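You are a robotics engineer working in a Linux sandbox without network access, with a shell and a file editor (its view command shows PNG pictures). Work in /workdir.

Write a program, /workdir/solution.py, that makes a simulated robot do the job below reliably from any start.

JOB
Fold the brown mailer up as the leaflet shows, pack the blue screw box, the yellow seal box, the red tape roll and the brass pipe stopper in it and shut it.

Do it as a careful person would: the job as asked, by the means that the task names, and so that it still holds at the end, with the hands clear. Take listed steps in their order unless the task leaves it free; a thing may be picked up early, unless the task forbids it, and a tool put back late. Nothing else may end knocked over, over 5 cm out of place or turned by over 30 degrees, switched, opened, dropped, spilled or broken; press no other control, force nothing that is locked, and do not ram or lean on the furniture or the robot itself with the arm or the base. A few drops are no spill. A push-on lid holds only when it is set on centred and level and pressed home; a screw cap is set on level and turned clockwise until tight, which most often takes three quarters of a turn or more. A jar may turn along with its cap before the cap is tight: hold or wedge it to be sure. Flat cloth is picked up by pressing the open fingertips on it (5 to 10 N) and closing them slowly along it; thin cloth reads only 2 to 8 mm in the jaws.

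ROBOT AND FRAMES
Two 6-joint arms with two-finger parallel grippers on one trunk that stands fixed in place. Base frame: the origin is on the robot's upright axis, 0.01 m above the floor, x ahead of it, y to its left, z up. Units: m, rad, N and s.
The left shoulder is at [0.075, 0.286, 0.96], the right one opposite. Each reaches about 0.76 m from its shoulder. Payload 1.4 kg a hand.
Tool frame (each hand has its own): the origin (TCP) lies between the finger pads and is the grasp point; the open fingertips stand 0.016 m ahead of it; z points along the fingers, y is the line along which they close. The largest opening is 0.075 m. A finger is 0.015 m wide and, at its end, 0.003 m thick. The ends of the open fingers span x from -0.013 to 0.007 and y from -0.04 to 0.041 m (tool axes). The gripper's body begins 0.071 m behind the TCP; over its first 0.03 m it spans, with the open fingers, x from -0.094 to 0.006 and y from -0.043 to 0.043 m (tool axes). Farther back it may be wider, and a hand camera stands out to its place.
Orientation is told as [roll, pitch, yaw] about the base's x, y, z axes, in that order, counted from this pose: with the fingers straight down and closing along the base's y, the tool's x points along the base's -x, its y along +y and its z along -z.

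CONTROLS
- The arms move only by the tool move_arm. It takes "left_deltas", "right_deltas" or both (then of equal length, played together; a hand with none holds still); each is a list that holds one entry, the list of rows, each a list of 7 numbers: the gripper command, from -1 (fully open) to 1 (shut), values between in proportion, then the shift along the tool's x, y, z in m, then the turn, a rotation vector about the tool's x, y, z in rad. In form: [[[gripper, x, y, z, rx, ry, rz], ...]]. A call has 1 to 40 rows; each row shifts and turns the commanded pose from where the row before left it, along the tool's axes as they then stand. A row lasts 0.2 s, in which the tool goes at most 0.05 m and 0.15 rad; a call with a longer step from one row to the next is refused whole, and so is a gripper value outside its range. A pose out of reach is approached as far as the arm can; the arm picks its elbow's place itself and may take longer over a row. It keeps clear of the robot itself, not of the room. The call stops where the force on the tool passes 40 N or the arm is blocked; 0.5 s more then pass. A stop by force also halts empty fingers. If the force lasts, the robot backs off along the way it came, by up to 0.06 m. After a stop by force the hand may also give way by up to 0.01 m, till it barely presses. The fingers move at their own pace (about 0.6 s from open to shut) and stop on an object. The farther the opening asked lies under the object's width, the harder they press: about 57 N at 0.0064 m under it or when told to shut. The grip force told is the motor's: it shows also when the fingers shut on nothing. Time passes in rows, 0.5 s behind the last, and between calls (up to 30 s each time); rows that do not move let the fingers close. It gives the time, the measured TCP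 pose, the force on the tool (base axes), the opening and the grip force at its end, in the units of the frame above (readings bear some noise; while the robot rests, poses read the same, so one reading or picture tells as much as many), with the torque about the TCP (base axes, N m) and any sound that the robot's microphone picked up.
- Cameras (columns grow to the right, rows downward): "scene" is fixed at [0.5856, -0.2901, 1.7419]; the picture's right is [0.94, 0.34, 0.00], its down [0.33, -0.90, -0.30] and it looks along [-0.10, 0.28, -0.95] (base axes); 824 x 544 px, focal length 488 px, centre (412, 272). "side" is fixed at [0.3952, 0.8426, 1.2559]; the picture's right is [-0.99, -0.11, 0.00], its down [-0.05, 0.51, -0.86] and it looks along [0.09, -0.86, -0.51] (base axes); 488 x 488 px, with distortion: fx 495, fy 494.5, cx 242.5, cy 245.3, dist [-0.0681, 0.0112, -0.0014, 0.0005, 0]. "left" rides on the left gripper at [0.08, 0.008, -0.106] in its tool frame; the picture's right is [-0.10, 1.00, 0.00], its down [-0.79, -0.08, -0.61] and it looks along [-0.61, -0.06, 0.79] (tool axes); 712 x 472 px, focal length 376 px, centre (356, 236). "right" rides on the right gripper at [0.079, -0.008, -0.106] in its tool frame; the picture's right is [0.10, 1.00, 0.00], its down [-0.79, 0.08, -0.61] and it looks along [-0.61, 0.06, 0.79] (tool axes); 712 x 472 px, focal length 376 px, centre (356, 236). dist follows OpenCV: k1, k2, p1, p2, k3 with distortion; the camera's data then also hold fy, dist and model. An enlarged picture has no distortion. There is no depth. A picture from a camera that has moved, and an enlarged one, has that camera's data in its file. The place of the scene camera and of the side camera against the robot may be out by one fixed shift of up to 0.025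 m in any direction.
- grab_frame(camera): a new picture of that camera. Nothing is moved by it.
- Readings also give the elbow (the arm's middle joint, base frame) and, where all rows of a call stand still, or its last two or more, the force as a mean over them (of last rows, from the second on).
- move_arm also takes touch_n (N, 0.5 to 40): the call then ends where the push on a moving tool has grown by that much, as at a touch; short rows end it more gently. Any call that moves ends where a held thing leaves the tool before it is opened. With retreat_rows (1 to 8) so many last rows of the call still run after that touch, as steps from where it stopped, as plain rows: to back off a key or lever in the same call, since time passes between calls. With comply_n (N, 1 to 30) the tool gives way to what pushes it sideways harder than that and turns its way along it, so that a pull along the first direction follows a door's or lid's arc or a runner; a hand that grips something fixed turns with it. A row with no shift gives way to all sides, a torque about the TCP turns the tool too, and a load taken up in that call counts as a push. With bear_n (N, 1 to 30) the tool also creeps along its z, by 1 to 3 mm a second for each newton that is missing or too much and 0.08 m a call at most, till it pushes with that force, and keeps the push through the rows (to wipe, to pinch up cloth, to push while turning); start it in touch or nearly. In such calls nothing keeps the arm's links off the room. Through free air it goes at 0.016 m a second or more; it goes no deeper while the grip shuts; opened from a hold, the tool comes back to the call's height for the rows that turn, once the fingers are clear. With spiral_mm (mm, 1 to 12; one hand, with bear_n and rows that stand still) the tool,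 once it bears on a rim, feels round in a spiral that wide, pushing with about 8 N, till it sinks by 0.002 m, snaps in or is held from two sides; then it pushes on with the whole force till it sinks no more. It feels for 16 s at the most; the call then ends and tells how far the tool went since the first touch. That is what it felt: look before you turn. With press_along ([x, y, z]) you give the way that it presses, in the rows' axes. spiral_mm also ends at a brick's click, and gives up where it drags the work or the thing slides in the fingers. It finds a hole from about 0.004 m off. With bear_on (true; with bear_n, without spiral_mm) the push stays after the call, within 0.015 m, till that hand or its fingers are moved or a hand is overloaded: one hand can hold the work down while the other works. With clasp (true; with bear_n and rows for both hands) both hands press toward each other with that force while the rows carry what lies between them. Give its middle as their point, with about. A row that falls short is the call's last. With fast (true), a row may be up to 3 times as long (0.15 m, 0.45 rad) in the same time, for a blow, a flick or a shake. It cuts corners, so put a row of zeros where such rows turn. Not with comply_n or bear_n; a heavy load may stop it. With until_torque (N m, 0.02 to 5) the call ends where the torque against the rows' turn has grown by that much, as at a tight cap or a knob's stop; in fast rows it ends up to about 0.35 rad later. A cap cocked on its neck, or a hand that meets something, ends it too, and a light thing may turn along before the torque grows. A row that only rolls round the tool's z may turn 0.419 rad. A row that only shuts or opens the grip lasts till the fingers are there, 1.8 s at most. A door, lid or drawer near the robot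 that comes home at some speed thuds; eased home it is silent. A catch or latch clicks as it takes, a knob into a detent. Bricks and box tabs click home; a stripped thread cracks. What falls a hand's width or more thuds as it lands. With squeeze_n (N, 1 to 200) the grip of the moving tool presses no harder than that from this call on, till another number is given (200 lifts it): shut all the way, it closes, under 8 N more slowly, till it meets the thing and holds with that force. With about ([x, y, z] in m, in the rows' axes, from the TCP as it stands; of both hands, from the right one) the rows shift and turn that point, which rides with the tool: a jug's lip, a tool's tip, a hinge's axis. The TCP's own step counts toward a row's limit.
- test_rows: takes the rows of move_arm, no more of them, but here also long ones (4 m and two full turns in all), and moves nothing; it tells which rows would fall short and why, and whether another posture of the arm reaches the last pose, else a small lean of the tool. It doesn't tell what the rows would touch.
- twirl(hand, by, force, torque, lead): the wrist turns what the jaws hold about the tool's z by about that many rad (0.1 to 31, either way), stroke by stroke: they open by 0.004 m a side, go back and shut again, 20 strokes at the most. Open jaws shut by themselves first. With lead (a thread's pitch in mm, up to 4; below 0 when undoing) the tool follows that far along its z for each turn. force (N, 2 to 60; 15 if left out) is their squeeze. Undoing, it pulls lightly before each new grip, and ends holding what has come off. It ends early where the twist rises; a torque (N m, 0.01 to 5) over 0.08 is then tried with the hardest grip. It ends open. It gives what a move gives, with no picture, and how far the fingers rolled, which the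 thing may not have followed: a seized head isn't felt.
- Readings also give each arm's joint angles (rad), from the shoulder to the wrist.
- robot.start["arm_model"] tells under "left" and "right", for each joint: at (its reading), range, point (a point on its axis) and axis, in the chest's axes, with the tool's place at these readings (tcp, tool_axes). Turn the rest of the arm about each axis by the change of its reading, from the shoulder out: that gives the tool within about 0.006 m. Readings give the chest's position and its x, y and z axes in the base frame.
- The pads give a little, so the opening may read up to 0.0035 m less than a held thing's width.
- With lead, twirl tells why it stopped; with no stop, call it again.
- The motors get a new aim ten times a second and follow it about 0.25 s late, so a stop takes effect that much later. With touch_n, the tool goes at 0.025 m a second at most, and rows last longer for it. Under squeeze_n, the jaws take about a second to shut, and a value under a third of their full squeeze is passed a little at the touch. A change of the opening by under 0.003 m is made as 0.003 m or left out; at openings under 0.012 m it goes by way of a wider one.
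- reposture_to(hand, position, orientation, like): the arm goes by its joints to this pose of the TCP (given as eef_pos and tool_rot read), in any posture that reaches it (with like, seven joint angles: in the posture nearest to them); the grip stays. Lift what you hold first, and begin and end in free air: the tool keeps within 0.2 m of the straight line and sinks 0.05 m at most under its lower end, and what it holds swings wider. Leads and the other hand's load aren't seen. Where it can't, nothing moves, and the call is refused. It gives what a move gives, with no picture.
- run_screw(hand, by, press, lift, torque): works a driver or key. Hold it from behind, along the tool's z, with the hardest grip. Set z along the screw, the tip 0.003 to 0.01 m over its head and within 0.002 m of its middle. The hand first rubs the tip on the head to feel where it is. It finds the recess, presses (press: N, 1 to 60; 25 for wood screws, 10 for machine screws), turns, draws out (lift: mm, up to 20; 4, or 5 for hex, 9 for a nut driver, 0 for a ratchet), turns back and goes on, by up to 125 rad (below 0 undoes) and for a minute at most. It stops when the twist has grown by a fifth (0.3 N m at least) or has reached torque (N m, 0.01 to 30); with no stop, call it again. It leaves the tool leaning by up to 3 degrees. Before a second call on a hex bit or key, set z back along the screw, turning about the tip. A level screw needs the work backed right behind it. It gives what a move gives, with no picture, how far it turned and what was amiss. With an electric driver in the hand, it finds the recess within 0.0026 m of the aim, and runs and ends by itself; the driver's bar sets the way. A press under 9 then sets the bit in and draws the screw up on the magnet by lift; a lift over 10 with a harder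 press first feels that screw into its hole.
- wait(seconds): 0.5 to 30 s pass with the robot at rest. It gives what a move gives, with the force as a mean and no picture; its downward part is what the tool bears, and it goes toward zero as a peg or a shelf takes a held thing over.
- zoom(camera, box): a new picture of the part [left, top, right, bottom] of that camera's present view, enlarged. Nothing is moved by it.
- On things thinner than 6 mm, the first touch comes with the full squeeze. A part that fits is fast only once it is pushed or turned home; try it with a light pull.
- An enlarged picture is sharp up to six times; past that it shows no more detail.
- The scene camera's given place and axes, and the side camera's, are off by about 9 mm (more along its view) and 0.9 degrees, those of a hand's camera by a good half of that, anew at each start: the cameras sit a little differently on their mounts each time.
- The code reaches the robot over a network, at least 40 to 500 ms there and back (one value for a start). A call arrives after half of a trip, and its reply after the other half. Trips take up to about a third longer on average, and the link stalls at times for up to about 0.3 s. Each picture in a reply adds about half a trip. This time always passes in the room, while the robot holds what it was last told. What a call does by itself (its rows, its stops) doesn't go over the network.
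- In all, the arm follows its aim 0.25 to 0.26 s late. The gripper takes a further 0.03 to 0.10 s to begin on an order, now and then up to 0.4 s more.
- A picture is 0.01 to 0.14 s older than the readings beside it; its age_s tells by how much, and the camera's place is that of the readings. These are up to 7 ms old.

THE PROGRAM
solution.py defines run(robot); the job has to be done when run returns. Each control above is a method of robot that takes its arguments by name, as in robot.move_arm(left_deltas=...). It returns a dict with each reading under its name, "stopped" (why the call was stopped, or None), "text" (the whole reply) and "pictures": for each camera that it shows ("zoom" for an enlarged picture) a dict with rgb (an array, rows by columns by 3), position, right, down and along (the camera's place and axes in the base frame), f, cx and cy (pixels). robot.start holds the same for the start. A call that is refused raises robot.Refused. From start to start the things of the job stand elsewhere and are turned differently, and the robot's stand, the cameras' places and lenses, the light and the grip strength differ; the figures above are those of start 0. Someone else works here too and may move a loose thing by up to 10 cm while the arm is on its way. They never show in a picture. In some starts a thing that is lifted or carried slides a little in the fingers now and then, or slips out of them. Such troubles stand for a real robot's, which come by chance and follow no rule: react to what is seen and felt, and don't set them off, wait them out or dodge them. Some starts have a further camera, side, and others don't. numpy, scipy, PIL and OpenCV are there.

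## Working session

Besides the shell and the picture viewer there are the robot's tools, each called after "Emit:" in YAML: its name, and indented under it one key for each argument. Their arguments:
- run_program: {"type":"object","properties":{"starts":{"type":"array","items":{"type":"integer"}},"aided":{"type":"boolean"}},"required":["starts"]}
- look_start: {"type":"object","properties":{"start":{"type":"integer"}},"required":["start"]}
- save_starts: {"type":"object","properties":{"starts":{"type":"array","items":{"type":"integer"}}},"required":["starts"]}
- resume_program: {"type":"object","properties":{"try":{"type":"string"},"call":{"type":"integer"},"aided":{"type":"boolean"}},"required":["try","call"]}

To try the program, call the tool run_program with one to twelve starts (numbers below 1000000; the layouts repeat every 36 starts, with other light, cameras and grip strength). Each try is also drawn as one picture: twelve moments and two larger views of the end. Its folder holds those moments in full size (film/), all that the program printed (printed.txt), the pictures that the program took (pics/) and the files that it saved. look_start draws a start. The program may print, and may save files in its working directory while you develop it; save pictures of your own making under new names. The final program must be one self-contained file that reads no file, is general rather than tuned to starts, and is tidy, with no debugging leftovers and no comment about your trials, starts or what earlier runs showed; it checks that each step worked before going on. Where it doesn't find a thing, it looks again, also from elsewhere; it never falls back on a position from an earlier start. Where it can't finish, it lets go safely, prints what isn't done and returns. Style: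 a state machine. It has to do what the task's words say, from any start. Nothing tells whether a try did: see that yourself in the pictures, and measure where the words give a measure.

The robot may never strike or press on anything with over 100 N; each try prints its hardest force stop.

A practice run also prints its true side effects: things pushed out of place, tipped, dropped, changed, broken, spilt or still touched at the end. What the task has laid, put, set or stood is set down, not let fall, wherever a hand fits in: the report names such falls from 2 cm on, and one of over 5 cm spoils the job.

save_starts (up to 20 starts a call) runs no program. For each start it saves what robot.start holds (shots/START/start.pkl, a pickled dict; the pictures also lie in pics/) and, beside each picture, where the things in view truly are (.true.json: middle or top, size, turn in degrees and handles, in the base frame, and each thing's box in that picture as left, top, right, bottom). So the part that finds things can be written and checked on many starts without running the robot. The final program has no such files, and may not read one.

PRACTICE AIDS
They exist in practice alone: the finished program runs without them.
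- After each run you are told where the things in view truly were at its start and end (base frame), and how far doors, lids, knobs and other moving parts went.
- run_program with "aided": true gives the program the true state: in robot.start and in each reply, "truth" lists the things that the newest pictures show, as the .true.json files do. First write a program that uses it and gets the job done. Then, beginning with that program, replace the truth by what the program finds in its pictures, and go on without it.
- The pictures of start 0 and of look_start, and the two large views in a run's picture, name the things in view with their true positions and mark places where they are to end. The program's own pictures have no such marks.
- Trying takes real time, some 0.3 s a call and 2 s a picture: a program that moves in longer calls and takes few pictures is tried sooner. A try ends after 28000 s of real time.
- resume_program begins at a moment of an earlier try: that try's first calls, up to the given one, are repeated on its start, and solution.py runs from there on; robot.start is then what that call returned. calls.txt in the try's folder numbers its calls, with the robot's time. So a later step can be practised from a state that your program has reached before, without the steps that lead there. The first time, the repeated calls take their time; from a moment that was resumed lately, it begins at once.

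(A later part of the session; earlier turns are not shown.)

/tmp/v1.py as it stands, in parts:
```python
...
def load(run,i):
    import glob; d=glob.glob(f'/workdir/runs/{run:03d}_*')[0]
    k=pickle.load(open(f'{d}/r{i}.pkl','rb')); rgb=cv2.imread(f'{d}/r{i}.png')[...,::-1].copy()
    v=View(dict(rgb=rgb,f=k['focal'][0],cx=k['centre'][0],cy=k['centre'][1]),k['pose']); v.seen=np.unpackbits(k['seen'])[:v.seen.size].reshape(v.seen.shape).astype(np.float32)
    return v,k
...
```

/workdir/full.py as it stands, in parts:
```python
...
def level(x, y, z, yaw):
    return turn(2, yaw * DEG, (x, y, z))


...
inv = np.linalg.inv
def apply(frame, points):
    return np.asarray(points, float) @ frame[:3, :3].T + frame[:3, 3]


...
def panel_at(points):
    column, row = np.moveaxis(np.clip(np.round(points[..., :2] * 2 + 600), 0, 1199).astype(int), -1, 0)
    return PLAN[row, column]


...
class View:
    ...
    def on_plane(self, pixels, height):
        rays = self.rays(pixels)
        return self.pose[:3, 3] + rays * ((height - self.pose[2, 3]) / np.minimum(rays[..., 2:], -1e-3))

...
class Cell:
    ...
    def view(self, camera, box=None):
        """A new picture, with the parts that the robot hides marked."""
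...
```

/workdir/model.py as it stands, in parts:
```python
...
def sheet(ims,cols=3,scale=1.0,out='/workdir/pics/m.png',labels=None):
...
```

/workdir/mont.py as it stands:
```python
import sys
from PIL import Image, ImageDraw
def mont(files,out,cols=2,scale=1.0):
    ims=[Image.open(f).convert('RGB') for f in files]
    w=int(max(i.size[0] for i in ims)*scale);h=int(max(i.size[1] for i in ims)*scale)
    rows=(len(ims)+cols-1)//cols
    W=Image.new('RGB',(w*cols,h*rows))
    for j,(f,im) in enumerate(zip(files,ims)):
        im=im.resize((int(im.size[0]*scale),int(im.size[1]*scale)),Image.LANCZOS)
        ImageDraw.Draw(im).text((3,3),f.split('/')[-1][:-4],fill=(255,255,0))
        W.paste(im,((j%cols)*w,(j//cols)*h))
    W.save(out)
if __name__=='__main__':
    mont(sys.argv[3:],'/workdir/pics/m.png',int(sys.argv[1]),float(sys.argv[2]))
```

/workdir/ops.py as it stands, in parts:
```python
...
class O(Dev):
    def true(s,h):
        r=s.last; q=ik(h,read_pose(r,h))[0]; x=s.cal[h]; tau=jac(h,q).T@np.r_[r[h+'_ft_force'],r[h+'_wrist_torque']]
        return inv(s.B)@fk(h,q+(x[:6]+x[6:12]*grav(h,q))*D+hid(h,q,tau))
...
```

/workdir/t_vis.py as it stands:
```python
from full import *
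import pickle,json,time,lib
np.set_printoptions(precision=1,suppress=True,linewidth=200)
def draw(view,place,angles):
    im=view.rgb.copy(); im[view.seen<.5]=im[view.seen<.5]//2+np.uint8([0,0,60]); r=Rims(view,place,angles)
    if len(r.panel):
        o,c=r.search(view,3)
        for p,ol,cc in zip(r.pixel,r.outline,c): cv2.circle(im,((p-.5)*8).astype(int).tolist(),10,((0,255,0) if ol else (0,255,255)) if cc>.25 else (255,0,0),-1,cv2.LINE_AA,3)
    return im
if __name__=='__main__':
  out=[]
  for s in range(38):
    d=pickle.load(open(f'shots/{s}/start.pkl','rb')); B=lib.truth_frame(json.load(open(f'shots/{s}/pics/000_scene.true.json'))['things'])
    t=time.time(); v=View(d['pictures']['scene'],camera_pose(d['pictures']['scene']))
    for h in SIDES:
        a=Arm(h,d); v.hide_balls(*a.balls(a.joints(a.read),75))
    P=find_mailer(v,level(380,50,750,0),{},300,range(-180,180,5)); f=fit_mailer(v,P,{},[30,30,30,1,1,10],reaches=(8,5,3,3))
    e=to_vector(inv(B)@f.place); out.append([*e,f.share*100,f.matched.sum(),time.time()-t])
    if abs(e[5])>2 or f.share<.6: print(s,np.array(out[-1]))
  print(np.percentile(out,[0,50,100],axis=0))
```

```bash
cd /workdir && sed -n 300,580p src/60_hands.py; cat devx.py; cat solution.py
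```

```text
        return jaws.tip()[2] / cos(tilt) - 5 * abs(sin(jaws.pitch))

    @staticmethod
    def expect_card(jaws, thickness=CARD):
        if not thickness / 3 < jaws.arm.width < thickness + 3.2:
            raise Setback('the card is not between the fingers')

    def bend(self, name, top):
        """Pinches a raised flap whose parent lies on the table, turns it over and presses it down to top."""
        length, rest = span(name), rest_after(top)

        def pressing(jaws, angle, tilt, width, radius, share=1):
            """The outer fingertip stands on the flap's back."""
            along, back = np.array([cos(angle), sin(angle)]), np.array([sin(angle), -cos(angle)])
            force = -(back + .8 * sin(angle) * along) * share * moment(name, angle) / radius
            return jaws(tilt, width, 1, *radius * along + FACE * back, force).folding({name: angle})

        def onward(jaws, radius):
            path = [jaws.on_flap(angle, radius, 5).folding({name: angle}) for angle in np.linspace(90 + tilt, turned, 10)]
            if turned >= top:
                return path + [jaws.on_flap(angle, radius + out, 0, grip).folding({name: angle}) for angle, out, grip in (
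                    (top - 20, 0, 0), (max(85, rest + 15), 0, 0), (90, 0, 30), (90, 0, 60), (90, 45, OPEN))]
            path += [pressing(jaws, *part, radius) for part in np.linspace((turned, turned - 98, 13), (top, 8, 30), 14)]
            return path + [pressing(jaws, angle, 8, width, radius, share) for angle, width, share in
                           np.linspace((top, 30, 1), (rest, 45, 0), 7)[[0, 0, *range(7)]]] + [jaws(0, OPEN, 0, 0, length + 25)]

        def steps(jaws):
            straddle, close = self.pinching(jaws, name, tilt)
            return straddle + close[-1:] + onward(jaws, length - 18)[::3]
        for turned, tilt in product(np.minimum([150, 140, 130], top), np.maximum([-25, -12, 0], self.angles[name] - 90)):
            if self.options(grips(name), steps)[0].ease > .08:
                break
        jaws = self.choose(grips(name), steps)
        self.p('turned', turned, tilt)
        jaws.move(onward(jaws, self.pinch(jaws, name, tilt)), pace=8)
        self.angles[name] = rest
        self.look(jaws.side, {name: range(16, 112, 4)})

    def swing_ear(self, name, top=160):
        """Takes an ear of the standing front wall from above and turns it about its upright crease."""
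        down = SIGN[name.split()[0]]

        def at(jaws, angle, height=38, grip=0):
            return jaws.on_flap(angle, 33, 0, grip, down * (23.5 - height)).folding({name: angle})

        def steps(jaws):
            start = max(22, self.angles.get(name, 0))
            swung = [self.along(at(jaws, angle), name, {'front wall': 88}) for angle in np.linspace(start, top, 8)]
            straddle = [jaws(start - 90, CARD, 0, 33, 34 * sin(self.angles[name]), grip=50, y=down * (23.5 - height))
                        for height in (90, 38)]
            return [*straddle, at(jaws, start), *swung]
        jaws, holder = self.choose_pair([crease(name, self.angles)], steps,
                                        [(-down * 45, 5), (-down * 90, 5), (-down * 125, 5)],
                                        pitches=range(down * 60, down * 121, down * 15))
        self.travel(jaws.side, steps(jaws)[0])
        self.look(jaws.side)
        jaws.move(steps(jaws)[1:2])
        jaws.move(steps(jaws)[2:3] * 3)
        self.expect_card(jaws)
        jaws.move(steps(jaws)[3:])
        rest = rest_after(top)
        jaws.move([at(jaws, angle) for angle in np.linspace(top, rest, 5)[1:]]
                  + [at(jaws, rest, grip=30)] * 2 + [at(jaws, rest, 100, OPEN)])
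        self.angles[name] = rest
        self.look(jaws.side, {name: range(0, 104, 4), 'front wall': range(76, 101, 4)})
        self.withdraw(holder.side)

    def clinch_ear(self, name):
        """Pushes a front ear on with the edge of one finger and squeezes it flat against the front wall."""
        sign = SIGN[name.split()[0]]

        def steps(jaws):
            lead = 22 * np.tan((42 - abs(jaws.pitch)) * DEG)        # of the finger's slanting edge at the ear's top
            return [jaws(0, width, -1, x, z, y=sign * (y + lead)) for width, x, y, z in (
                (52, -30, 120, 90), (52, -30, 120, 40), (52, -30, 82, 40), (28, -28, 78, 40), (24, -24, 68, 40),
                (14, -14, 58, 40), *[(0, -4, 56, 40)] * 3, (14, -14, 58, 42), (30, -30, 66, 44),
                (32, -32, 108, 46), (50, -32, 108, 90))]
        jaws, holder = self.choose_pair([crease('front wall')], steps, [(-sign * x, 5) for x in (45, 90, 125)],
                                        pitches=[-sign * pitch for pitch in (5, 15, 25, 35)], flips=[sign])
        path = steps(jaws)
        self.travel(jaws.side, path[0])
        jaws.move(path[1:8], pace=8, squeeze=20)
        self.see('clinched', (sign * 60, -40, 30), 130)
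        jaws.move(path[8:])
        self.angles[name] = 92
        self.see('after', (sign * 60, -40, 30), 130)
        self.withdraw(holder.side)

    def raise_side(self, side, holder=None):
        """Takes a side flap by its standing inner wall and creases its outer wall."""
        inner, outer = f'{side} inner wall', f'{side} outer wall'
        tilt = max(-25, self.angles[inner] - 90)

        def raised(jaws, angle, force):
            step = self.along(self.pinching(jaws, inner, tilt)[1][-1], inner,
                              {outer: angle, inner: 90 + tilt + (-80 - tilt) * angle / 90})
            return replace(step, force=jaws.frame[:3, :3] @ [-sin(angle), 0, cos(angle)] * force)

        def steps(jaws):
            return self.pinching(jaws, inner, tilt)[0] + [raised(jaws, angle, 1 + angle / 45) for angle in range(15, 91, 15)]
        if holder:
            jaws = self.options(grips(inner), steps, [other(holder)], beside=self.sweep(holder))[0]
            self.p('raise', jaws.flip, jaws.pitch, jaws.ease)
            holder = None
        else:
            jaws, holder = self.choose_pair(grips(inner), steps, [(-SIGN[side] * x, 5) for x in (25, 50)])
        self.pinch(jaws, inner, tilt)
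        jaws.move(steps(jaws)[2:], pace=8)
        self.see('raised', (0, 0, 0), 160)
        last = raised(jaws, 45, 0)
        jaws.move([raised(jaws, 68, 2), last] + [replace(last, width=40)] * 2 + [last.back(45, OPEN)])
        self.angles[outer] = 45
        self.look(jaws.side, {outer: range(0, 64, 4), inner: range(16, 64, 4)})
        if holder:
            self.withdraw(holder.side)

    def raise_back(self, side, hold):
        """Turns the back wall upright by its ear on this side, and holds it there or lets it spring back."""
        ear, sign, start = f'{side} back ear', SIGN[side], self.angles.get('back wall', 0)

        def at(jaws, angle, grip=0, push=0):
            step = jaws(0, CARD, 0, 0, 24, grip=grip, y=sign * 5).folding({ear: 90})
            return replace(self.along(step, 'back wall', {'back wall': angle}), force=-push * Z)

        def over(jaws, angle):
            return at(replace(jaws, pitch=sign * (15 - angle)), angle).back(55, 60)

        def steps(jaws):
            return [over(jaws, start), at(jaws, start, 44), at(jaws, start),
                    *(at(jaws, angle, 0, 8) for angle in np.linspace(start, 91, 8))]
        jaws = self.choose([crease(ear, self.angles)], steps, sides=[side], pitches=[-sign * k for k in range(31, 48, 4)])
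        self.travel(side, steps(jaws)[0])
        jaws.move(steps(jaws)[1:2])
        jaws.move(steps(jaws)[2:3] * 3)
        self.expect_card(jaws)
        jaws.move(steps(jaws)[3:])
        self.see('up', (0, 0, 0), 160)
        if hold:
            jaws.move([at(jaws, 91, 0, 18)])
            self.angles.update({ear: 90, 'back wall': 90})
            return jaws
        rest = rest_after(90)
        jaws.move([at(jaws, angle, 0, 3) for angle in np.linspace(90, rest, 4)]
                  + [at(jaws, rest, 40)] * 2 + [over(jaws, rest)])
        self.angles['back wall'] = rest
        self.look(side, {'back wall': range(0, 60, 4)})

    def roll(self, side):
        """Rolls a creased side flap over the ears between the open fingers and presses its tabs home with the palm."""
        outer, top, inner = (f'{side} {part}' for part in ('outer wall', 'wall top', 'inner wall'))

        def folded(jaws, angle, radius, tilt):
            """The inner wall lies at this angle to the table."""
            x, z = -7 + radius * cos(angle) + FACE * sin(angle), 67 + radius * sin(angle) - FACE * cos(angle)
            return jaws(tilt, (FACE - x) / cos(tilt), -1, x, z, (-4, -4)).folding(
                {outer: 90, top: (angle - 90) / 2, inner: (angle - 90) / 2})

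        def steps(jaws):
            return [jaws(-40, OPEN, -1, 90, 88),
                    jaws(-40, OPEN, -1, 40, 93, (-2, 0)).folding({outer: 60, inner: 35}),
                    jaws(-40, OPEN, -1, -8, 97, (-2, 0)).folding({outer: 80, top: 10, inner: 40}),
                    jaws(-40, 60, -1, -27, 86, (-2, -2)).folding({outer: 90, top: 20, inner: 45}),
                    *(folded(jaws, *stage) for stage in ((180, 24, -40), (205, 24, -40), (225, 28, -36), (240, 35, -26),
                                                         (250, 42, -14), (260, 44, -7), (270, 45, -3)))]
        jaws = self.options([crease(outer, along=SIGN[side] * 30)], steps, [side],
                            [SIGN[side] * pitch for pitch in (39, 42, 45)], beside=self.sweep(other(side)))[0]
        self.p('roll', jaws.flip, jaws.pitch, jaws.ease)
        path = steps(jaws)
        self.travel(side, path[0])
        self.heard = ''
        for a, b in ((1, 4), (4, 8), (8, 11)):
            jaws.move(path[a:b], pace=6, spin=3)
            self.see('roll', (SIGN[side] * 60, 0, 30), 130)
        self.angles.update(path[-1].angles)
        for _ in range(4):      # the tabs ride up on the base only while the fingers ease off
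            if jaws.arm.width < 12.5:
                break
            jaws.move([jaws(2, jaws.arm.width + 7, 1, FACE + 2, 24)] * 2 + [jaws(-6, 9, 1, FACE, 25, (-3, 0))] * 3)
            self.see('pump', (SIGN[side] * 60, 0, 30), 130)
        palm = jaws.palm()
        jaws.move([jaws.palming(0, 10, (-3.5, palm[1], z), push) for z, push in ((76, 4), (70, 10))], pace=5, spin=3)
        palm = jaws.palm()
        self.see(f'land {palm}', (SIGN[side] * 60, 0, 30), 130)
        for push, width in ((24, 15), (28, 15), (30, 18), (30, 13)):
            jaws.move([jaws.palming(0, 10, palm, 20)] + [jaws.palming(0, width, palm, 20)] * 2
                      + [jaws.palming(2, width, palm - [1, 0, 1], push)] * 2
                      + [jaws.palming(0, 9, palm - [1, 0, 1], push)] * 3)
            self.see(f'press {jaws.palm()}', (SIGN[side] * 60, 0, 30), 130)
            if self.heard.count('click') >= 2:
                break
        else:
            raise Setback('the tabs did not click home')
        jaws.move([jaws.palming(0, 0, palm, 15)])
        return jaws

    def hold_box(self, side, beside):
        """Takes the box by its front wall with this hand, clear of the balls beside it."""
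        def steps(jaws):
            return [jaws.on_flap(90, *part) for part in ((95, 0, 50), (40, 0, 44), (40, 0, 0), (40, 10, 0))]
        jaws = self.options(grips('front wall'), steps, [side], range(-20, 21, 10), beside=beside)[0]
        self.p('hold', jaws.local[:3, 3], jaws.flip, jaws.pitch, jaws.ease)
        path = steps(jaws)
        self.travel(side, path[0])
        jaws.move(path[1:2] + path[2:3] * 3 + path[3:])
        self.expect_card(jaws)
        self.place = self.place @ shift(y=-jaws.tip()[0])
        return jaws

    def fold_wing(self, side):
        """Pushes a wing of the standing lid round and squeezes it against the lid, while the other hand holds the box."""
        name, sign, first = f'{side} wing', SIGN[side], self.angles.get(f'{side} wing', 0)

        def steps(jaws):
            return [jaws.sweeping(name, first - 50, 0, 45), jaws.sweeping(name, first - 50, 0, 12),
                    *(jaws.sweeping(name, angle) for angle in np.linspace(first, 160, 17)),
                    *[jaws.sweeping(name, 170, grip=0)] * 3]
        jaws = self.options([crease(name, self.angles, -sign * 22)], lambda jaws: steps(jaws)[::2], [side],
                            [-sign * pitch for pitch in (42, 48, 54)], [sign])[0]
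        self.p('wing', jaws.pitch, self.why(side, steps(jaws)))
        self.park(side)
        holder = self.hold_box(other(side), self.sweep(side, steps(jaws)))
        self.travel(side, steps(jaws)[0])
        jaws.move(steps(jaws)[1:], pace=8, spin=4, squeeze=25)
        self.see('sweep', (sign * 50, 20, 90), 130)
        self.angles[name] = 172
        self.release(holder.side, 40)
        return jaws

    def free_wing(self, jaws):
        name = f'{jaws.side} wing'
        self.angles[name] = 95
        jaws.move([*(jaws.sweeping(name, angle) for angle in (160, 140, 120, 95)),
                   jaws.sweeping(name, 80, 0), jaws.sweeping(name, 80, 0, 45)], pace=8)

    def shut_lid(self, clamp):
        """While one hand clamps the lid, the other folds the tuck down on a wing; then it leads the lid down by that fold."""
        first, radius, sign = self.angles.get('tuck', 0), 34, SIGN[clamp.side]

        def folding(jaws):
            return [jaws.sweeping('tuck', first - 45, 0, 25), jaws.sweeping('tuck', first - 45, 0, 8),
                    *(jaws.sweeping('tuck', angle, radius=radius, lean=np.interp(angle, (45, 100), (0, 30)), grip=grip)
                      for angle, grip in np.linspace((first, 25 + first / 2), (112, 52), 13))]

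        def lowering(jaws, held):
            def at(step, lid, push):
                return replace(self.along(step.folding({'tuck': 105}), 'lid', {'lid': lid}), force=-push * Z)
            deep = apply(inv(jaws.frame) @ held.pose, jaws.arm.tip + Y * jaws.flip * held.width / 2)[0] - 3
            return [*(at(held, lid, 3) for lid in np.linspace(0, 72, 9)),
                    *(at(jaws(tilt, width, 1, deep, -FACE), lid, push) for tilt, width, lid, push in (
                        (-132, held.width + 6, 72, 4), (-145, 58, 72, 4), (-160, 72, 74, 4), (-168, 72, 80, 6),
                        (-175, 72, 87, 7), (-178, 72, 90, 9)))]
        jaws = self.options([crease('tuck', self.angles, sign * 25)],
                            lambda jaws: folding(jaws)[::2] + lowering(jaws, folding(jaws)[-1])[::2],
                            [other(clamp.side)], [-sign * pitch for pitch in (28, 36, 44)], beside=self.sweep(clamp.side))[0]
        self.p('tuck', jaws.flip, jaws.pitch, jaws.ease)
        path = folding(jaws)
        self.travel(jaws.side, path[0])
        jaws.move(path[1:], pace=8)
        jaws.move([replace(path[-1], width=0)], squeeze=16)
        self.see('V', (0, 20, 120), 130)
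        held = Step(jaws.arm.pose(), jaws.arm.width - 2)
        jaws.move([replace(held, force=-5 * Z)])
        self.free_wing(clamp)
        path = lowering(jaws, held)
        for a, b in ((0, 7), (7, 12), (12, 15)):
            jaws.move(path[a:b], pace=15, spin=8)
            self.see('lower', (0, 0, 90), 130)
        self.call('wait', seconds=10)
        self.angles.update({'lid': 90, 'tuck': 90})
        self.withdraw(jaws.side)


def grips(name):
    """Where along its crease a flap can be taken: the front wall has a notch in its middle."""
    return [crease(name, along=along) for along in {'front wall': (-35, 35), 'tuck': (-35, 0, 35)}.get(name, [0])]
import sys,os,copy,pickle,json
sys.path.insert(0,'/workdir')
import full
from full import *
import lib
from t_vis import draw
def short(n): return {'tuck':'tf','left wing':'llw','right wing':'rlw'}.get(n) or ''.join(w[0] for w in n.split())
fm=lambda v,n=1:' '.join(f'{x:.{n}f}' for x in np.ravel(v))
class DevMixin:
    def setup(s,call=0,st=None):
        s.log=open('log.txt','w'); s.n=call; s.st=st or {}; s.npic=0; s.truth={}; s.dry=False; s.verbose=0
    def p(s,*a): print(*a,file=s.log,flush=True)
    def save(s):
        s.st[s.n]=pickle.dumps({k:v for k,v in s.__dict__.items() if k not in('robot','log','st','n','npic','lastview','truth','heard','dry')}); pickle.dump(s.st,open('st.pkl','wb'))
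    def call(s,name,**a):
        if name!='move_arm': s.save()
        r=super().call(name,**a); s.n+=1; s.t=r.get('t')
        if name in('zoom','grab_frame'): s.truth={t['name'].replace('brown mailer ',''):t for t in r.get('truth',[])}
        for k,v in r.items():
            if name not in('zoom','grab_frame') and not k.startswith(('left','right','chest','truth','pictures','text','stopped','arm_model','stops')) and k!='t': s.p(f'  c{s.n}',k,v)
        if r.get('stopped'): s.p(f'  c{s.n} STOP',r['stopped'][:110])
        for l in r['text'].split('\n'):
            if any(w in l.lower() for w in ('out of reach',)): s.p(f'  c{s.n} !!',l[:170])
        s.save(); return r
    def view(s,camera,box=None):
        s.lastview=v=super().view(camera,box); return v
    def shot(s,v,place=None,angles=None):
        cv2.imwrite(f'v{s.npic}.png',draw(v,s.place if place is None else place,s.angles if angles is None else angles)[...,::-1]); cv2.imwrite(f'r{s.npic}.png',v.rgb[...,::-1])
        pickle.dump(dict(pose=v.pose,focal=v.focal,centre=v.centre,seen=np.packbits(v.seen>.5),place=s.place,angles=s.angles,truth=s.truth),open(f'r{s.npic}.pkl','wb')); s.npic+=1
    def true_angles(s): return ' '.join(f"{''.join(w[0] for w in k.split())}{t['now']:.0f}" for k,t in sorted(s.truth.items()) if abs(t.get('now',0))>1.5 and (abs(t.get('now',0)-90)>1.6 or 'lid' in k or 'tuck' in k))
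    def match(s,view,free=None,**k):
        f=super().match(view,free,**k); s.shot(view,f.place,f.angles)
        s.p(f'V{s.npic-1} c{s.n} {f.share:.2f}/{f.matched.sum():.0f} d',fm(to_vector(inv(s.place)@f.place)[[0,1,2,5]],0),*[f'{short(n)}={f.angles.get(n,0):.0f}/{f.matched[NAMES.index(n)]}' for n in free or()],'|',s.true_angles()); return f
    def see(s,note='',P=(0,0,30),r=150,cam='scene'):
        if cam=='side':
            c=s.robot.start['pictures']['side']; uv,z=lib.project(c,apply(s.place,P)); k=r*c['f']/z; uv=np.clip(uv,k,c['rgb'].shape[1::-1]-k*np.ones(2)); v=s.view('side',[*uv-k,*uv+k]); v.seen[:]=1
        else: v=s.overhead(apply(s.place,P),r) if cam=='scene' else s.view(cam)
        if cam=='scene' and 'front wall' not in s.truth:
            t=s.truth; s.overhead(apply(s.place,(0,0,30)),45); s.truth={**t,**s.truth}
        s.shot(v); s.p(f'S{s.npic-1} c{s.n}',note,s.true_angles(),s.true_place())
    def true_place(s):
        t=s.truth.get('brown mailer')
        return '@'+fm(apply(inv(s.place),np.array(t['centre'])*1000),0)+f" y{t['yaw']-heading(s.place):.0f} t{t['tilt']}" if t else ''
    def watch(s,side,P,eye):
        a=s.arms[side]; P,eye=apply(s.place,P),apply(s.place,eye)
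        st=max((Step(axes(eye,X,P-eye)@turn(2,r*DEG)@turn(0,-12*DEG)@inv(a.mount),OPEN) for r in range(0,360,15)),key=lambda t:s.ease(side,[t]))
        s.p('watch',fm(s.ease(side,[st]),2)); s.travel(side,st)
    def go(c,x,y,yaw):
        g=level(x,y,c.height,yaw); v,c.verbose=c.verbose,0
        for i in range(5):
            d=to_vector(inv(g)@c.place)
            if norm(d[:2])<10 and abs(d[5])<4: break
            c.slide(g); c.p('at',fm(to_vector(c.place),0))
        c.verbose=v
    def lifts(c,*names):
        for n in names:
            for i in range(3):
                c.p('==',n,c.n); c.lift(n)
                if c.dry: c.angles[n]=19
                if c.angles.get(n,0)>14: break
    def choose(s,*a,**k):
        j=super().choose(*a,**k); s.p('choose',j.side,j.flip,j.pitch,fm(j.local[:3,3],0),f'ease {j.ease:.2f}'); return j
    def choose_pair(s,*a,**k):
        js=super().choose_pair(*a,**k); s.p('pair',*[f'{j.side} {j.flip} {j.pitch} {fm(j.local[:3,3],0)} ease {j.ease:.2f} |' for j in js]); return js
    def send(s,orders,pace,spin,**k):
        s.save(); super().send(orders,pace,spin,**k)
        for h in orders:
            e=to_vector(inv(s.arms[h].order)@s.arms[h].read)
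            if pace>40 and (norm(e[:3])>4 or norm(e[3:])>1.2): s.p(f'  c{s.n} travel err',fm(e))
    def move(s,paths,**k):
        try: super().move(paths,**k)
        except Setback as e:
            if 'cannot' in str(e):
                for h,st in paths.items(): q=s.arms[h].aim(st)[1]; s.p('  lee',fm(s.arms[h].leeway(q),2),'room',fm(s.room(h,q,st[0].width,None)),'q',fm(q[-1]/DEG,0))
            raise
    def tell(s,j,note=''):
        a=j.arm; s.p(f' c{s.n} {note} in',fm(j.tip(-1)),'out',fm(j.tip(1)[::2]),f'a{j.tilt():.1f} w{a.width:.1f} F',fm(a.force@j.frame[:3,:3],0))
class DevCell(DevMixin,Hands): pass
def rundir(run):
    import glob
    if run=='-': return sorted(glob.glob('/workdir/runs/*'))[-1]
    n,_,k=str(run).partition('/'); return glob.glob(f'/workdir/runs/{int(n):03d}_start{k or "*"}')[0]
class Shim:
    def __init__(s,robot,start): s._r=robot; s.start=start
    def __getattr__(s,k): return getattr(s._r,k)
def make(robot,run=None,call=0):
    if run is None:
        c=DevCell(robot); c.setup(); pickle.dump({k:v for k,v in robot.start.items()},open('start.pkl','wb')); return c
    import glob,shutil
    d=rundir(run); shutil.copy(d+'/start.pkl','start.pkl')
    c=DevCell(Shim(robot,pickle.load(open('start.pkl','rb')))); st={k:v for k,v in pickle.load(open(d+'/st.pkl','rb')).items() if k<=call}
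    c.__dict__.update(pickle.loads(st[call])); c.setup(call,st)
    if hasattr(type(robot),'dry'): robot.attach(c); c.dry=True
    return c

_move=Jaws.move
def _told(j,steps,**k):
    import inspect
    f=inspect.stack()[1]
    try: _move(j,steps,**k)
    finally:
        if getattr(j.cell,'verbose',1) and (not j.cell.dry or 'v' in sys.argv): j.cell.tell(j,f.function)
Jaws.move=_told

def why(c,side,steps,beside=None):
    a=c.arms[side]; q,o=a.aim(steps); b=np.r_[q,o]; wd=max(s.width for s in steps); out=[]
    for qq,s in zip(q,steps):
        ce,r=a.balls(qq,s.width); fr=c.place@panel_frames({**c.angles,**s.angles})
        d=box_distance((ce-fr[:,None,:3,3])@fr[:,:3,:3],*BOUNDS)-r; d=np.r_[d,[ce[:,2]-c.place[2,3]-r]]; d[:,:BLADES]=99
        i,k=np.unravel_index(d.argmin(),d.shape); out.append((d.min(),f'{d.min():.0f}:{short((NAMES+["T"])[i])}/{k}'))
    return f'lee {a.leeway(b).min():.2f} trunk {c.room(side,b,wd,None):.0f} oth {c.room(side,b,wd,beside):.0f} card {min(out)[1]}@{np.argmin([o[0] for o in out])} q {fm(q[[0,-1],1:]/DEG,0)}'

def _do(c,f,*a): c.p('==',c.n,f.__name__,*[x for x in a if isinstance(x,str)]); return f(*a)
DevMixin.do=_do
np.set_printoptions(precision=1,suppress=True)
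DevMixin.why=why
full.fm=fm
_opt=Hands.options
def _options(s,frames,steps,*a,**k):
    o=_opt(s,frames,steps,*a,**k)
    if 'o' in sys.argv:
        for j in o[:8]: s.p('   opt',j.side,j.flip,j.pitch,fm(j.local[:3,3],0),why(s,j.side,steps(j),k.get('beside')))
    return o
DevCell.options=_options
import sys; sys.path.insert(0,'/workdir')
from devx import *
def run(robot):
    c=make(robot,71,328); do=c.do
    try:
        c.verbose=0
        c.free_wing(Jaws(c,'right',crease('right wing',c.angles,-22),1,-42)); c.release('left',40); c.place=c.place@shift(y=-2)
        do(c.tow,level(380,20,c.height,-100)); j=do(c.fold_wing,'left'); c.verbose=1
        do(c.shut_lid,j); c.see('end',(0,0,80),160); c.call('wait',seconds=30); c.see('later',(0,0,80),160)
    except Setback as e: c.p('SETBACK',e); c.see()
    c.save()
```

```bash
cd /workdir
cat top2.py; cat fz.py; cat dry.py; cat build.py; cat lg; ls shots/4 shots/4/pics; python3 -c "
import json
for t in json.load(open('shots/4/pics/000_scene.true.json')): print(t)
" | cut -c1-260 | head -30
```

```text
import sys,pickle,json,lib
from full import *
from model import sheet
ims=[];S=eval(sys.argv[1]); spots=eval(sys.argv[2]); k=4.2
for s in S:
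    d=pickle.load(open(f'shots/{s}/start.pkl','rb')); v=View(d['pictures']['scene'],camera_pose(d['pictures']['scene']))
    xs=np.arange(900,50,-k); ys=np.arange(600,-450,-k); G=np.stack([*np.meshgrid(xs,ys,indexing='ij'),np.full((len(xs),len(ys)),750)],-1)
    im=cv2.remap(v.rgb,v.project(G)[0].astype(np.float32),None,cv2.INTER_LINEAR)
    for sp,col in zip(spots,[(0,255,0),(255,0,0)]):
        for p in PANELS.values():
            P=apply(level(sp[0],sp[1],0,sp[2]),np.c_[p.outline,np.zeros(len(p.outline))]); cv2.polylines(im,[np.c_[(600-P[:,1])/k,(900-P[:,0])/k].astype(np.int32)],True,col,1)
    ims.append(im)
sheet(ims,6,1,labels=list(S))
"""fast reach tables: tab(name, frames, steps, side(s), pitches, flips, angles, xs, ys, yaws)"""
from feas import *
B={f'{s} {n}':90 for s in SIDES for n in('back ear','front ear','outer wall','wall top','inner wall')}|{'front wall':89,'back wall':90,'tuck':50,'lid':0}
def tab(name,frames,steps,sides,pitches,flips,angles,xs=(260,300,340,380,420,460),ys=(-120,-60,0,60,120,180),yaws=(-60,-90,-120)):
    c=cell(); c.angles=dict(angles); c.place=level(380,0,752,-90); opts=[]
    for h,fr,fl,p in product(sides,frames,flips,pitches):
        st=steps(Jaws(c,h,fr,fl,p)); a=c.arms[h]; cl=99
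        for s in st:
            half=np.r_[FINGER+[0,s.width/2,0,0],[(x,y,-76,12) for x in(-3,-30,-60,-87) for y in(10,32)]]
            b=np.r_[np.stack([half,half*[1,-1,1,1]],1).reshape(-1,4),rod((-44,0,-105),(-44,0,-170),30,4),rod((0,0,-125),(60,0,-125),8,4),[(89,0,-118,24)]][BLADES:]
            P=apply(s.pose,b[:,:3]); cl=min(cl,(np.minimum(card_distance(c.place@panel_frames({**c.angles,**s.angles}),P),P[:,2]-752)-b[:,3]).min())
        if cl>0: opts.append((h,fl,p,np.array([inv(c.place)@s.pose for s in st]),max(s.width for s in st)))
    print(name,'ys',ys,'yaws',yaws,len(opts))
    for x in xs:
        out=[]
        for yaw in yaws:
            for y in ys:
                best=(-1,)
                for h,fl,p,T,w in opts:
                    a=c.arms[h]; q=a.joints(level(x,y,752,yaw)@T); e=a.leeway(q).min()
                    if e>max(0,best[0]): best=max(best,(min(e,c.room(h,q,w,None)/150),h,fl,p))
                out.append('       .' if best[0]<0 else f"{min(99,best[0]*100):02.0f}{best[1][0] if best[2]<0 else best[1][0].upper()}{best[3]:<5}")
            out.append('|')
        print(x,''.join(out),flush=True)
"""offline run of solution.py with a perfect arm and no vision"""
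import sys,os; sys.path.insert(0,'/workdir'); os.makedirs('/tmp/dry',exist_ok=True); os.chdir('/tmp/dry')
from devx import *
class Fake:
    dry=True
    class Refused(Exception): pass
    def attach(s,c):
        s.c=c; s.T={h:a.order.copy() for h,a in c.arms.items()}; s.w={h:a.width for h,a in c.arms.items()}; s.t=0
        c.log=sys.stdout; c.verbose='v' in sys.argv
        Jaws.land=lambda j,t,w,f,x,z=FACE:j.move([j(t,w,f,x,z)]); DevCell.expect_card=lambda *a:None; DevCell.save=lambda s:None; DevCell.see=lambda *a,**k:None
        DevCell.look=lambda c,*a,**k:Fit(c.place,c.angles,np.full(len(NAMES),50),1)
    def wait(s,**k): return s.move_arm()
    def move_arm(s,**k):
        r=dict(text='',stopped=None); s.c.heard+='click click'
        for h in SIDES:
            for row in k.get(h+'_deltas',[[]])[0]:
                assert norm(np.array(row[1:4]))<=.05 and norm(np.array(row[4:]))<=.15,row
                s.T[h]=s.T[h]@from_vector(np.array(row[1:])/np.repeat([.001,DEG],3)); s.w[h]=max(2.3,(1-row[0])*37.5)
            r.update({h+'_eef_pos':s.T[h][:3,3]/1000,h+'_tool_rot':Rotation.from_matrix(s.T[h][:3,:3]*[-1,1,-1]).as_euler('xyz'),h+'_ft_force':[0,0,6.],h+'_wrist_torque':[0,0,0.],h+'_width':s.w[h]/1000,h+'_grasp_force':0})
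        return r
import solution,time
t=time.time(); f=Fake(); solution.run(f); print('dry ok',f.c.n,round(time.time()-t))
import glob,sys
s='\n\n'.join(open(f).read().strip('\n')+'\n' for f in sorted(glob.glob('/workdir/src/*.py')))
open('/workdir/full.py','w').write(s)
if 'final' in sys.argv: open('/workdir/solution.py','w').write(s)
#!/bin/sh
# lg [cols] [n runs] [tail lines]
for d in $(ls -d /workdir/runs/* | tail -${2:-1}); do echo "#### $(basename $d)"; cat $d/log.txt | grep -v "travel err" | sed -E 's/np.float64//g' | cut -c1-${1:-200} | tail -${3:-999}; done
shots/4:
pics
start.pkl

shots/4/pics:
000_left.json
000_left.png
000_left.true.json
000_right.json
000_right.png
000_right.true.json
000_scene.json
000_scene.png
000_scene.true.json
000_side.json
000_side.png
000_side.true.json
time_s
things
```

```bash
cd /workdir && python3 -c "
import json
for c in ('scene','side','right'):
  print(c)
  for t in json.load(open(f'shots/4/pics/000_{c}.true.json'))['things']:
    if 'mailer ' not in t['name']: print(t)
" | cut -c1-260; python3 top2.py "range(36)" "[]"
```

```text
scene
{'name': 'brown mailer', 'centre': [0.328, 0.239, 0.758], 'size': [0.186, 0.113, 0.003], 'yaw': -35.0, 'tilt': 0, 'foot_top_z': [0.757, 0.76], 'box': [284, 313, 382, 369]}
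{'name': 'blue screw box', 'centre': [0.665, 0.049, 0.769], 'size': [0.056, 0.032, 0.016], 'yaw': -95.0, 'tilt': 0, 'foot_top_z': [0.761, 0.777], 'box': [514, 305, 544, 337]}
{'name': 'yellow seal box', 'centre': [0.731, 0.101, 0.769], 'size': [0.052, 0.036, 0.016], 'yaw': -95.0, 'tilt': 0, 'foot_top_z': [0.761, 0.777], 'box': [524, 269, 553, 300]}
{'name': 'red tape roll', 'centre': [0.611, 0.122, 0.769], 'size': [0.046, 0.048, 0.016], 'yaw': -99.0, 'tilt': 0, 'foot_top_z': [0.761, 0.777], 'box': [473, 295, 497, 320]}
{'name': 'brass pipe stopper', 'centre': [0.592, 0.05, 0.771], 'size': [0.029, 0.025, 0.02], 'yaw': -99.0, 'tilt': 0, 'foot_top_z': [0.761, 0.781], 'box': [492, 333, 506, 349]}
side
{'name': 'brown mailer', 'centre': [0.328, 0.239, 0.758], 'size': [0.186, 0.113, 0.003], 'yaw': -35.0, 'tilt': 0, 'foot_top_z': [0.757, 0.76], 'box': [269, 257, 383, 325]}
{'name': 'blue screw box', 'centre': [0.665, 0.049, 0.769], 'size': [0.056, 0.032, 0.016], 'yaw': -95.0, 'tilt': 0, 'foot_top_z': [0.761, 0.777], 'box': [187, 204, 210, 222]}
{'name': 'yellow seal box', 'centre': [0.731, 0.101, 0.769], 'size': [0.052, 0.036, 0.016], 'yaw': -95.0, 'tilt': 0, 'foot_top_z': [0.761, 0.777], 'box': [150, 209, 176, 227]}
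{'name': 'red tape roll', 'centre': [0.611, 0.122, 0.769], 'size': [0.046, 0.048, 0.016], 'yaw': -99.0, 'tilt': 0, 'foot_top_z': [0.761, 0.777], 'box': [197, 223, 219, 239]}
{'name': 'brass pipe stopper', 'centre': [0.592, 0.05, 0.771], 'size': [0.029, 0.025, 0.02], 'yaw': -99.0, 'tilt': 0, 'foot_top_z': [0.761, 0.781], 'box': [222, 211, 233, 224]}
right
{'name': 'brown mailer', 'centre': [0.328, 0.239, 0.758], 'size': [0.186, 0.113, 0.003], 'yaw': -35.0, 'tilt': 0, 'foot_top_z': [0.757, 0.76]}
{'name': 'blue screw box', 'centre': [0.665, 0.049, 0.769], 'size': [0.056, 0.032, 0.016], 'yaw': -95.0, 'tilt': 0, 'foot_top_z': [0.761, 0.777]}
{'name': 'yellow seal box', 'centre': [0.731, 0.101, 0.769], 'size': [0.052, 0.036, 0.016], 'yaw': -95.0, 'tilt': 0, 'foot_top_z': [0.761, 0.777], 'box': [645, 425, 686, 449]}
{'name': 'red tape roll', 'centre': [0.611, 0.122, 0.769], 'size': [0.046, 0.048, 0.016], 'yaw': -99.0, 'tilt': 0, 'foot_top_z': [0.761, 0.777], 'box': [702, 378, 712, 402]}
{'name': 'brass pipe stopper', 'centre': [0.592, 0.05, 0.771], 'size': [0.029, 0.025, 0.02], 'yaw': -99.0, 'tilt': 0, 'foot_top_z': [0.761, 0.781], 'box': [669, 363, 700, 388]}
```

View /workdir/pics/m.png

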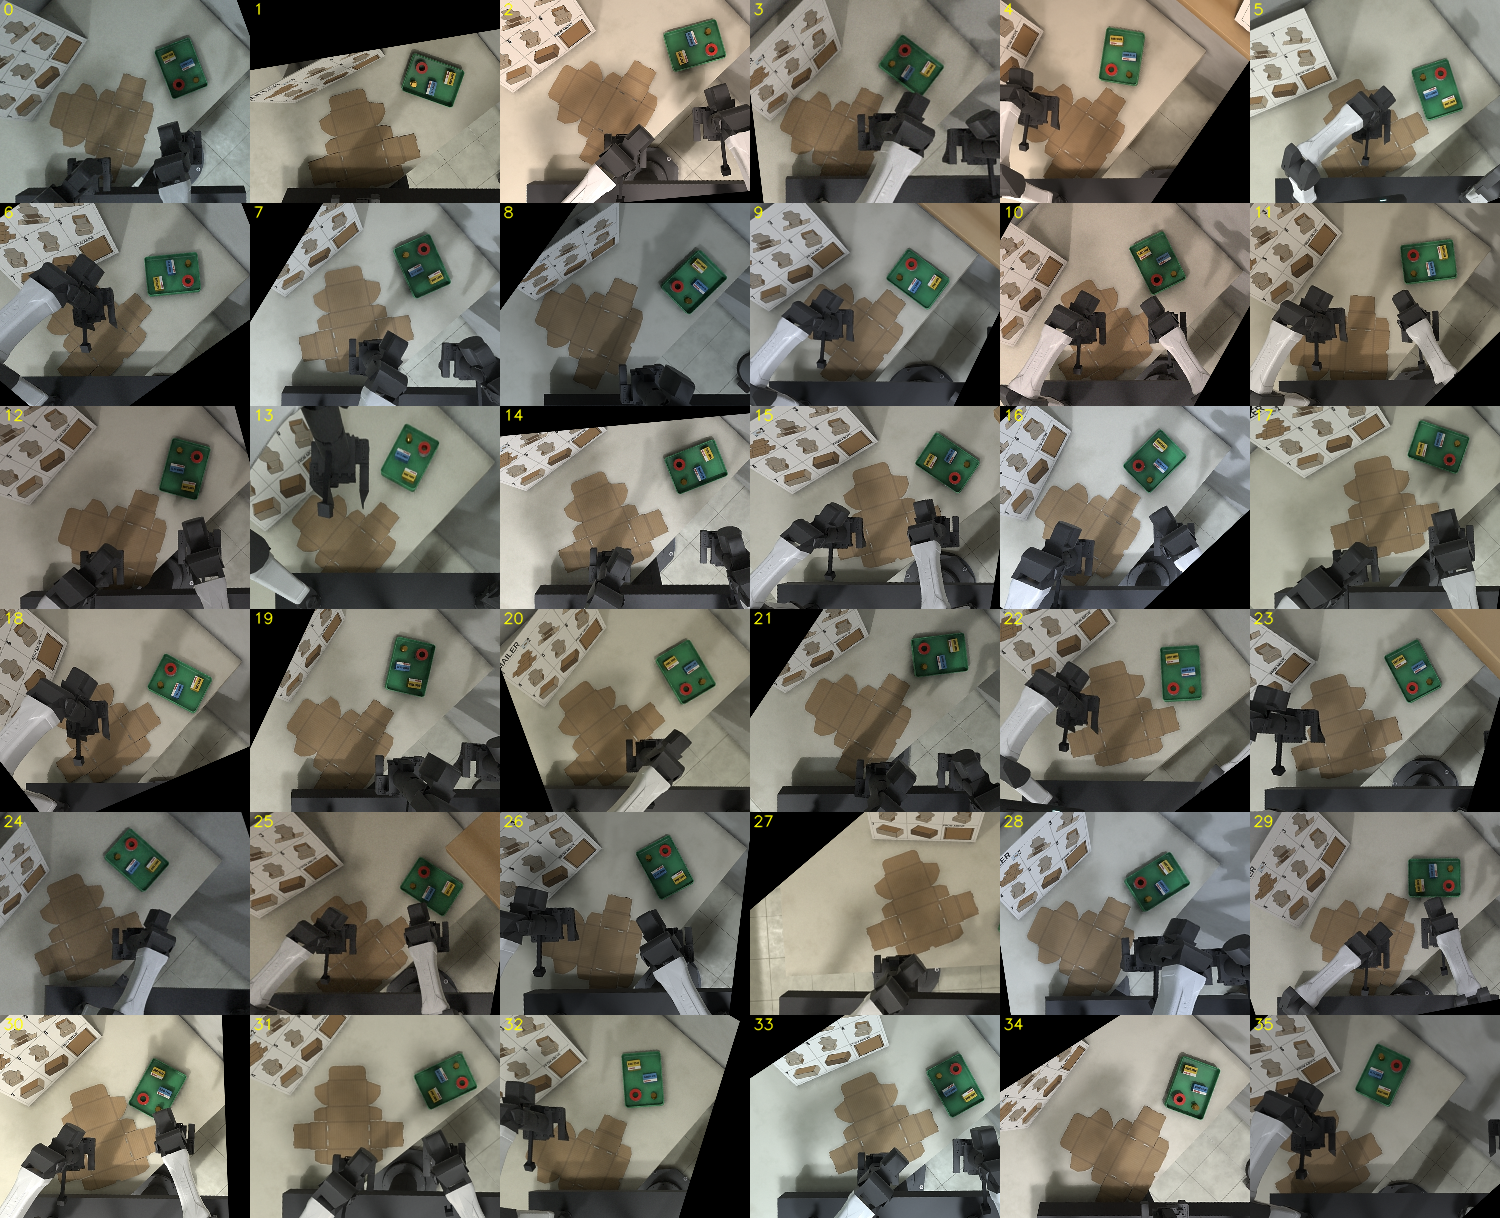

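```bash
cd /workdir && python3 -c "
import cv2; print(cv2.__version__); l=cv2.createLineSegmentDetector(); print(l)"; grep -n "def sheet" -A14 model.py; python3 mont.py 2 0.9 shots/8/pics/000_scene.png shots/27/pics/000_scene.png shots/25/pics/000_scene.png shots/19/pics/000_scene.png
```

```text
4.12.0
< cv2.LineSegmentDetector 0x7f8ebe95cc10>
45:def sheet(ims,cols=3,scale=1.0,out='/workdir/pics/m.png',labels=None):
46-    import cv2
47-    h=int(max(i.shape[0] for i in ims)*scale);w=int(max(i.shape[1] for i in ims)*scale)
48-    W=np.zeros((h*((len(ims)+cols-1)//cols),w*cols,3),np.uint8)
49-    for j,im in enumerate(ims):
50-        im=cv2.resize(im,None,fx=scale,fy=scale,interpolation=cv2.INTER_AREA)[:h,:w].copy()
51-        cv2.putText(im,str(labels[j] if labels else j),(3,14),0,0.5,(255,255,0),1,cv2.LINE_AA)
52-        W[j//cols*h:j//cols*h+im.shape[0],j%cols*w:j%cols*w+im.shape[1]]=im
53-    cv2.imwrite(out,W[...,::-1])
```

View /workdir/pics/m.png

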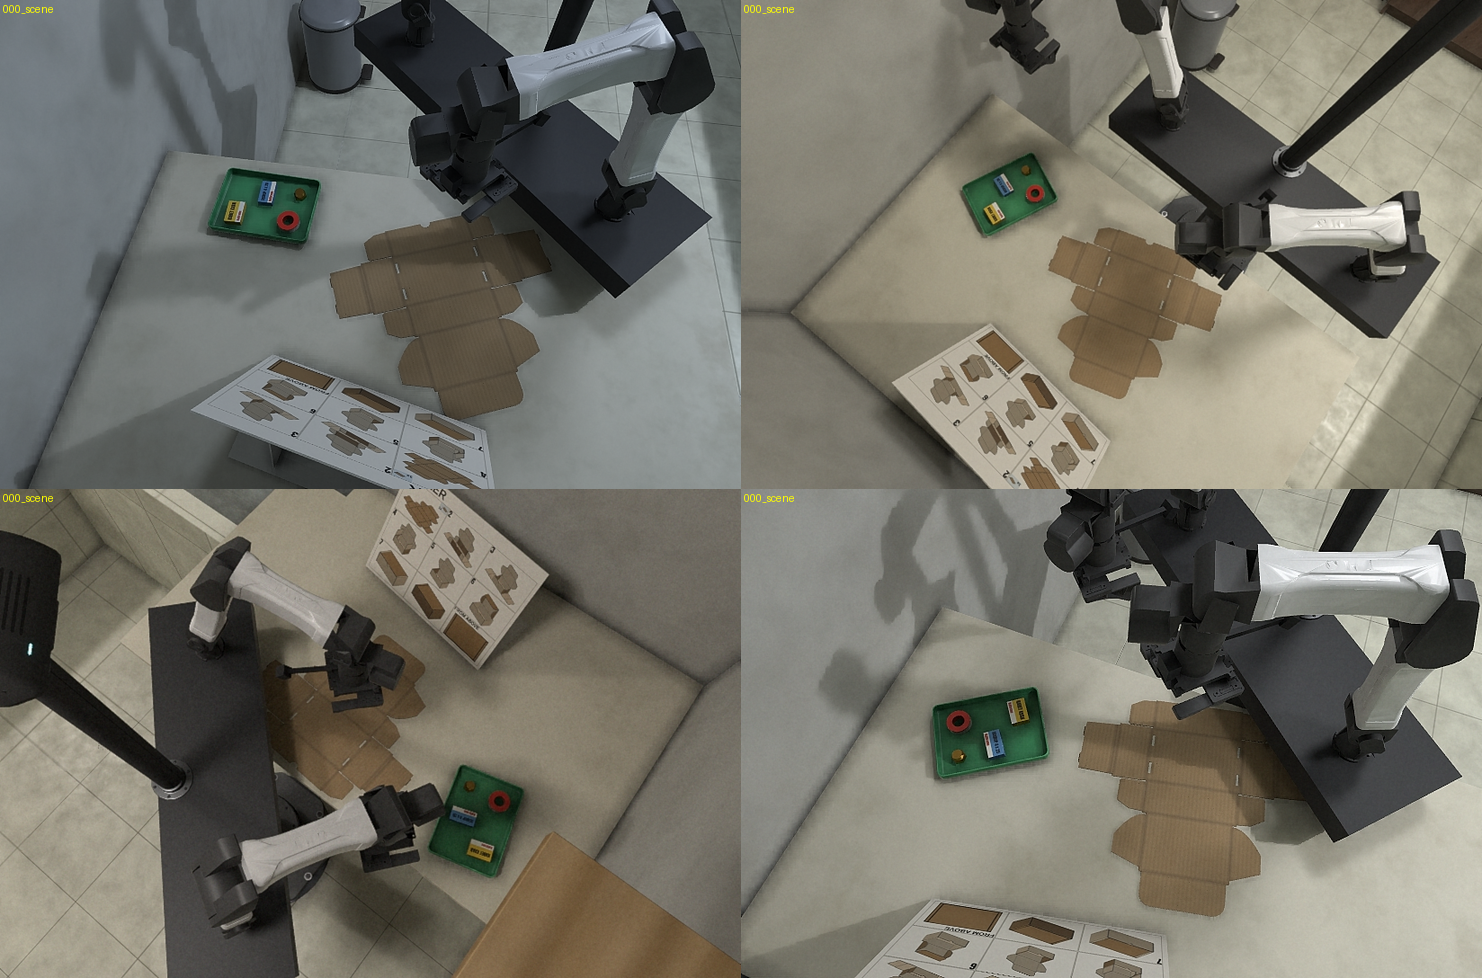

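```bash
cd /workdir && cat > t_room.py <<'E'
import sys,pickle,json,lib
from full import *
from model import sheet
class R:
    def __init__(s,n): s.start=pickle.load(open(f'/workdir/shots/{n}/start.pkl','rb'))
    def grab_frame(s,camera): return s.start
def truth(n):
    T={}
    for c in ('scene','left','right'): T.update({t['name']:t for t in json.load(open(f'/workdir/shots/{n}/pics/000_{c}.true.json'))['things']})
    return T
def cell(n,K=Hands):
    c=K(R(n)); t=truth(n)['brown mailer']; c.place=level(*np.array(t['centre'])*1000,t['yaw']); c.height=c.place[2,3]; return c
def largest(mask):
    labels,n=ndimage.label(mask); return labels==np.bincount(labels.ravel(),minlength=2)[1:].argmax()+1
def disc(n): return cv2.getStructuringElement(cv2.MORPH_ELLIPSE,(n,n))
def leaflet(v,place):
    grid=np.stack(np.meshgrid(*map(np.arange,v.size)),-1)+.5
    ground=v.on_plane(grid,place[2,3])
    own=(panel_at(apply(inv(place),ground))>=0)|(v.fresh>.2)|(v.seen<.5)
    ink=cv2.morphologyEx(v.light,cv2.MORPH_BLACKHAT,disc(7))>.12
    brown=(v.card>.6)&(cv2.morphologyEx(v.light,cv2.MORPH_BLACKHAT,np.ones((41,41)))>.3)
    free=~cv2.dilate(own.astype(np.uint8),disc(25)).astype(bool)
    m=cv2.morphologyEx((ink&free).astype(np.uint8),cv2.MORPH_CLOSE,disc(35))
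    m=cv2.morphologyEx(m,cv2.MORPH_OPEN,disc(21))
    labels,n=ndimage.label(m)
    sc=np.bincount(labels.ravel(),(brown&(v.light>np.median(v.light)-.8)).ravel(),minlength=2)[1:]
    return m,labels==sc.argmax()+1,np.sort(sc)[::-1][:2]
if __name__=='__main__':
    ims=[];S=eval(sys.argv[1])
    for s in S:
        c=cell(s); v=c.view('scene'); a,b,sc=leaflet(v,c.place); im=v.rgb.copy(); print(s,sc,end=' ')
        im[a>0,2]=200; cv2.polylines(im,[cv2.convexHull(np.argwhere(b)[:,::-1].astype(np.int32))],True,(255,0,0),3)
        g=largest((v.fresh>.25)&(v.light>2.7)); cv2.polylines(im,[cv2.convexHull(np.argwhere(g)[:,::-1].astype(np.int32))],True,(255,255,0),3)
        ims.append(im)
    sheet(ims,6,.3,labels=list(S))
E
python3 t_room.py "range(36)"
```

```text
0 [3634.    0.] 1 [3206.  113.] 2 [6011.    0.] 3 [4154.    5.] 4 [2704.  178.] 5 [3566.    0.] 6 [2824.    0.] 7 [2892.    0.] 8 [2187.    0.] 9 [3579.   80.] 10 [5123.    0.] 11 [3896.] 12 [5073.    0.] 13 [736.] 14 [6270.    0.] 15 [4308.    0.] 16 [4437.    0.] 17 [4189.    0.] 18 [3320.    0.] 19 [3334.    0.] 20 [4903.] 21 [3523.    0.] 22 [3613.    0.] 23 [1758.    0.] 24 [3295.    0.] 25 [3368.    0.] 26 [3512.    0.] 27 [2546.    0.] 28 [4594.   13.] 29 [4208.    0.] 30 [5976.    0.] 31 [3276.    0.] 32 [2272.  192.] 33 [3752.    0.] 34 [4981.    0.] 35 [1673.   93.] 
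```

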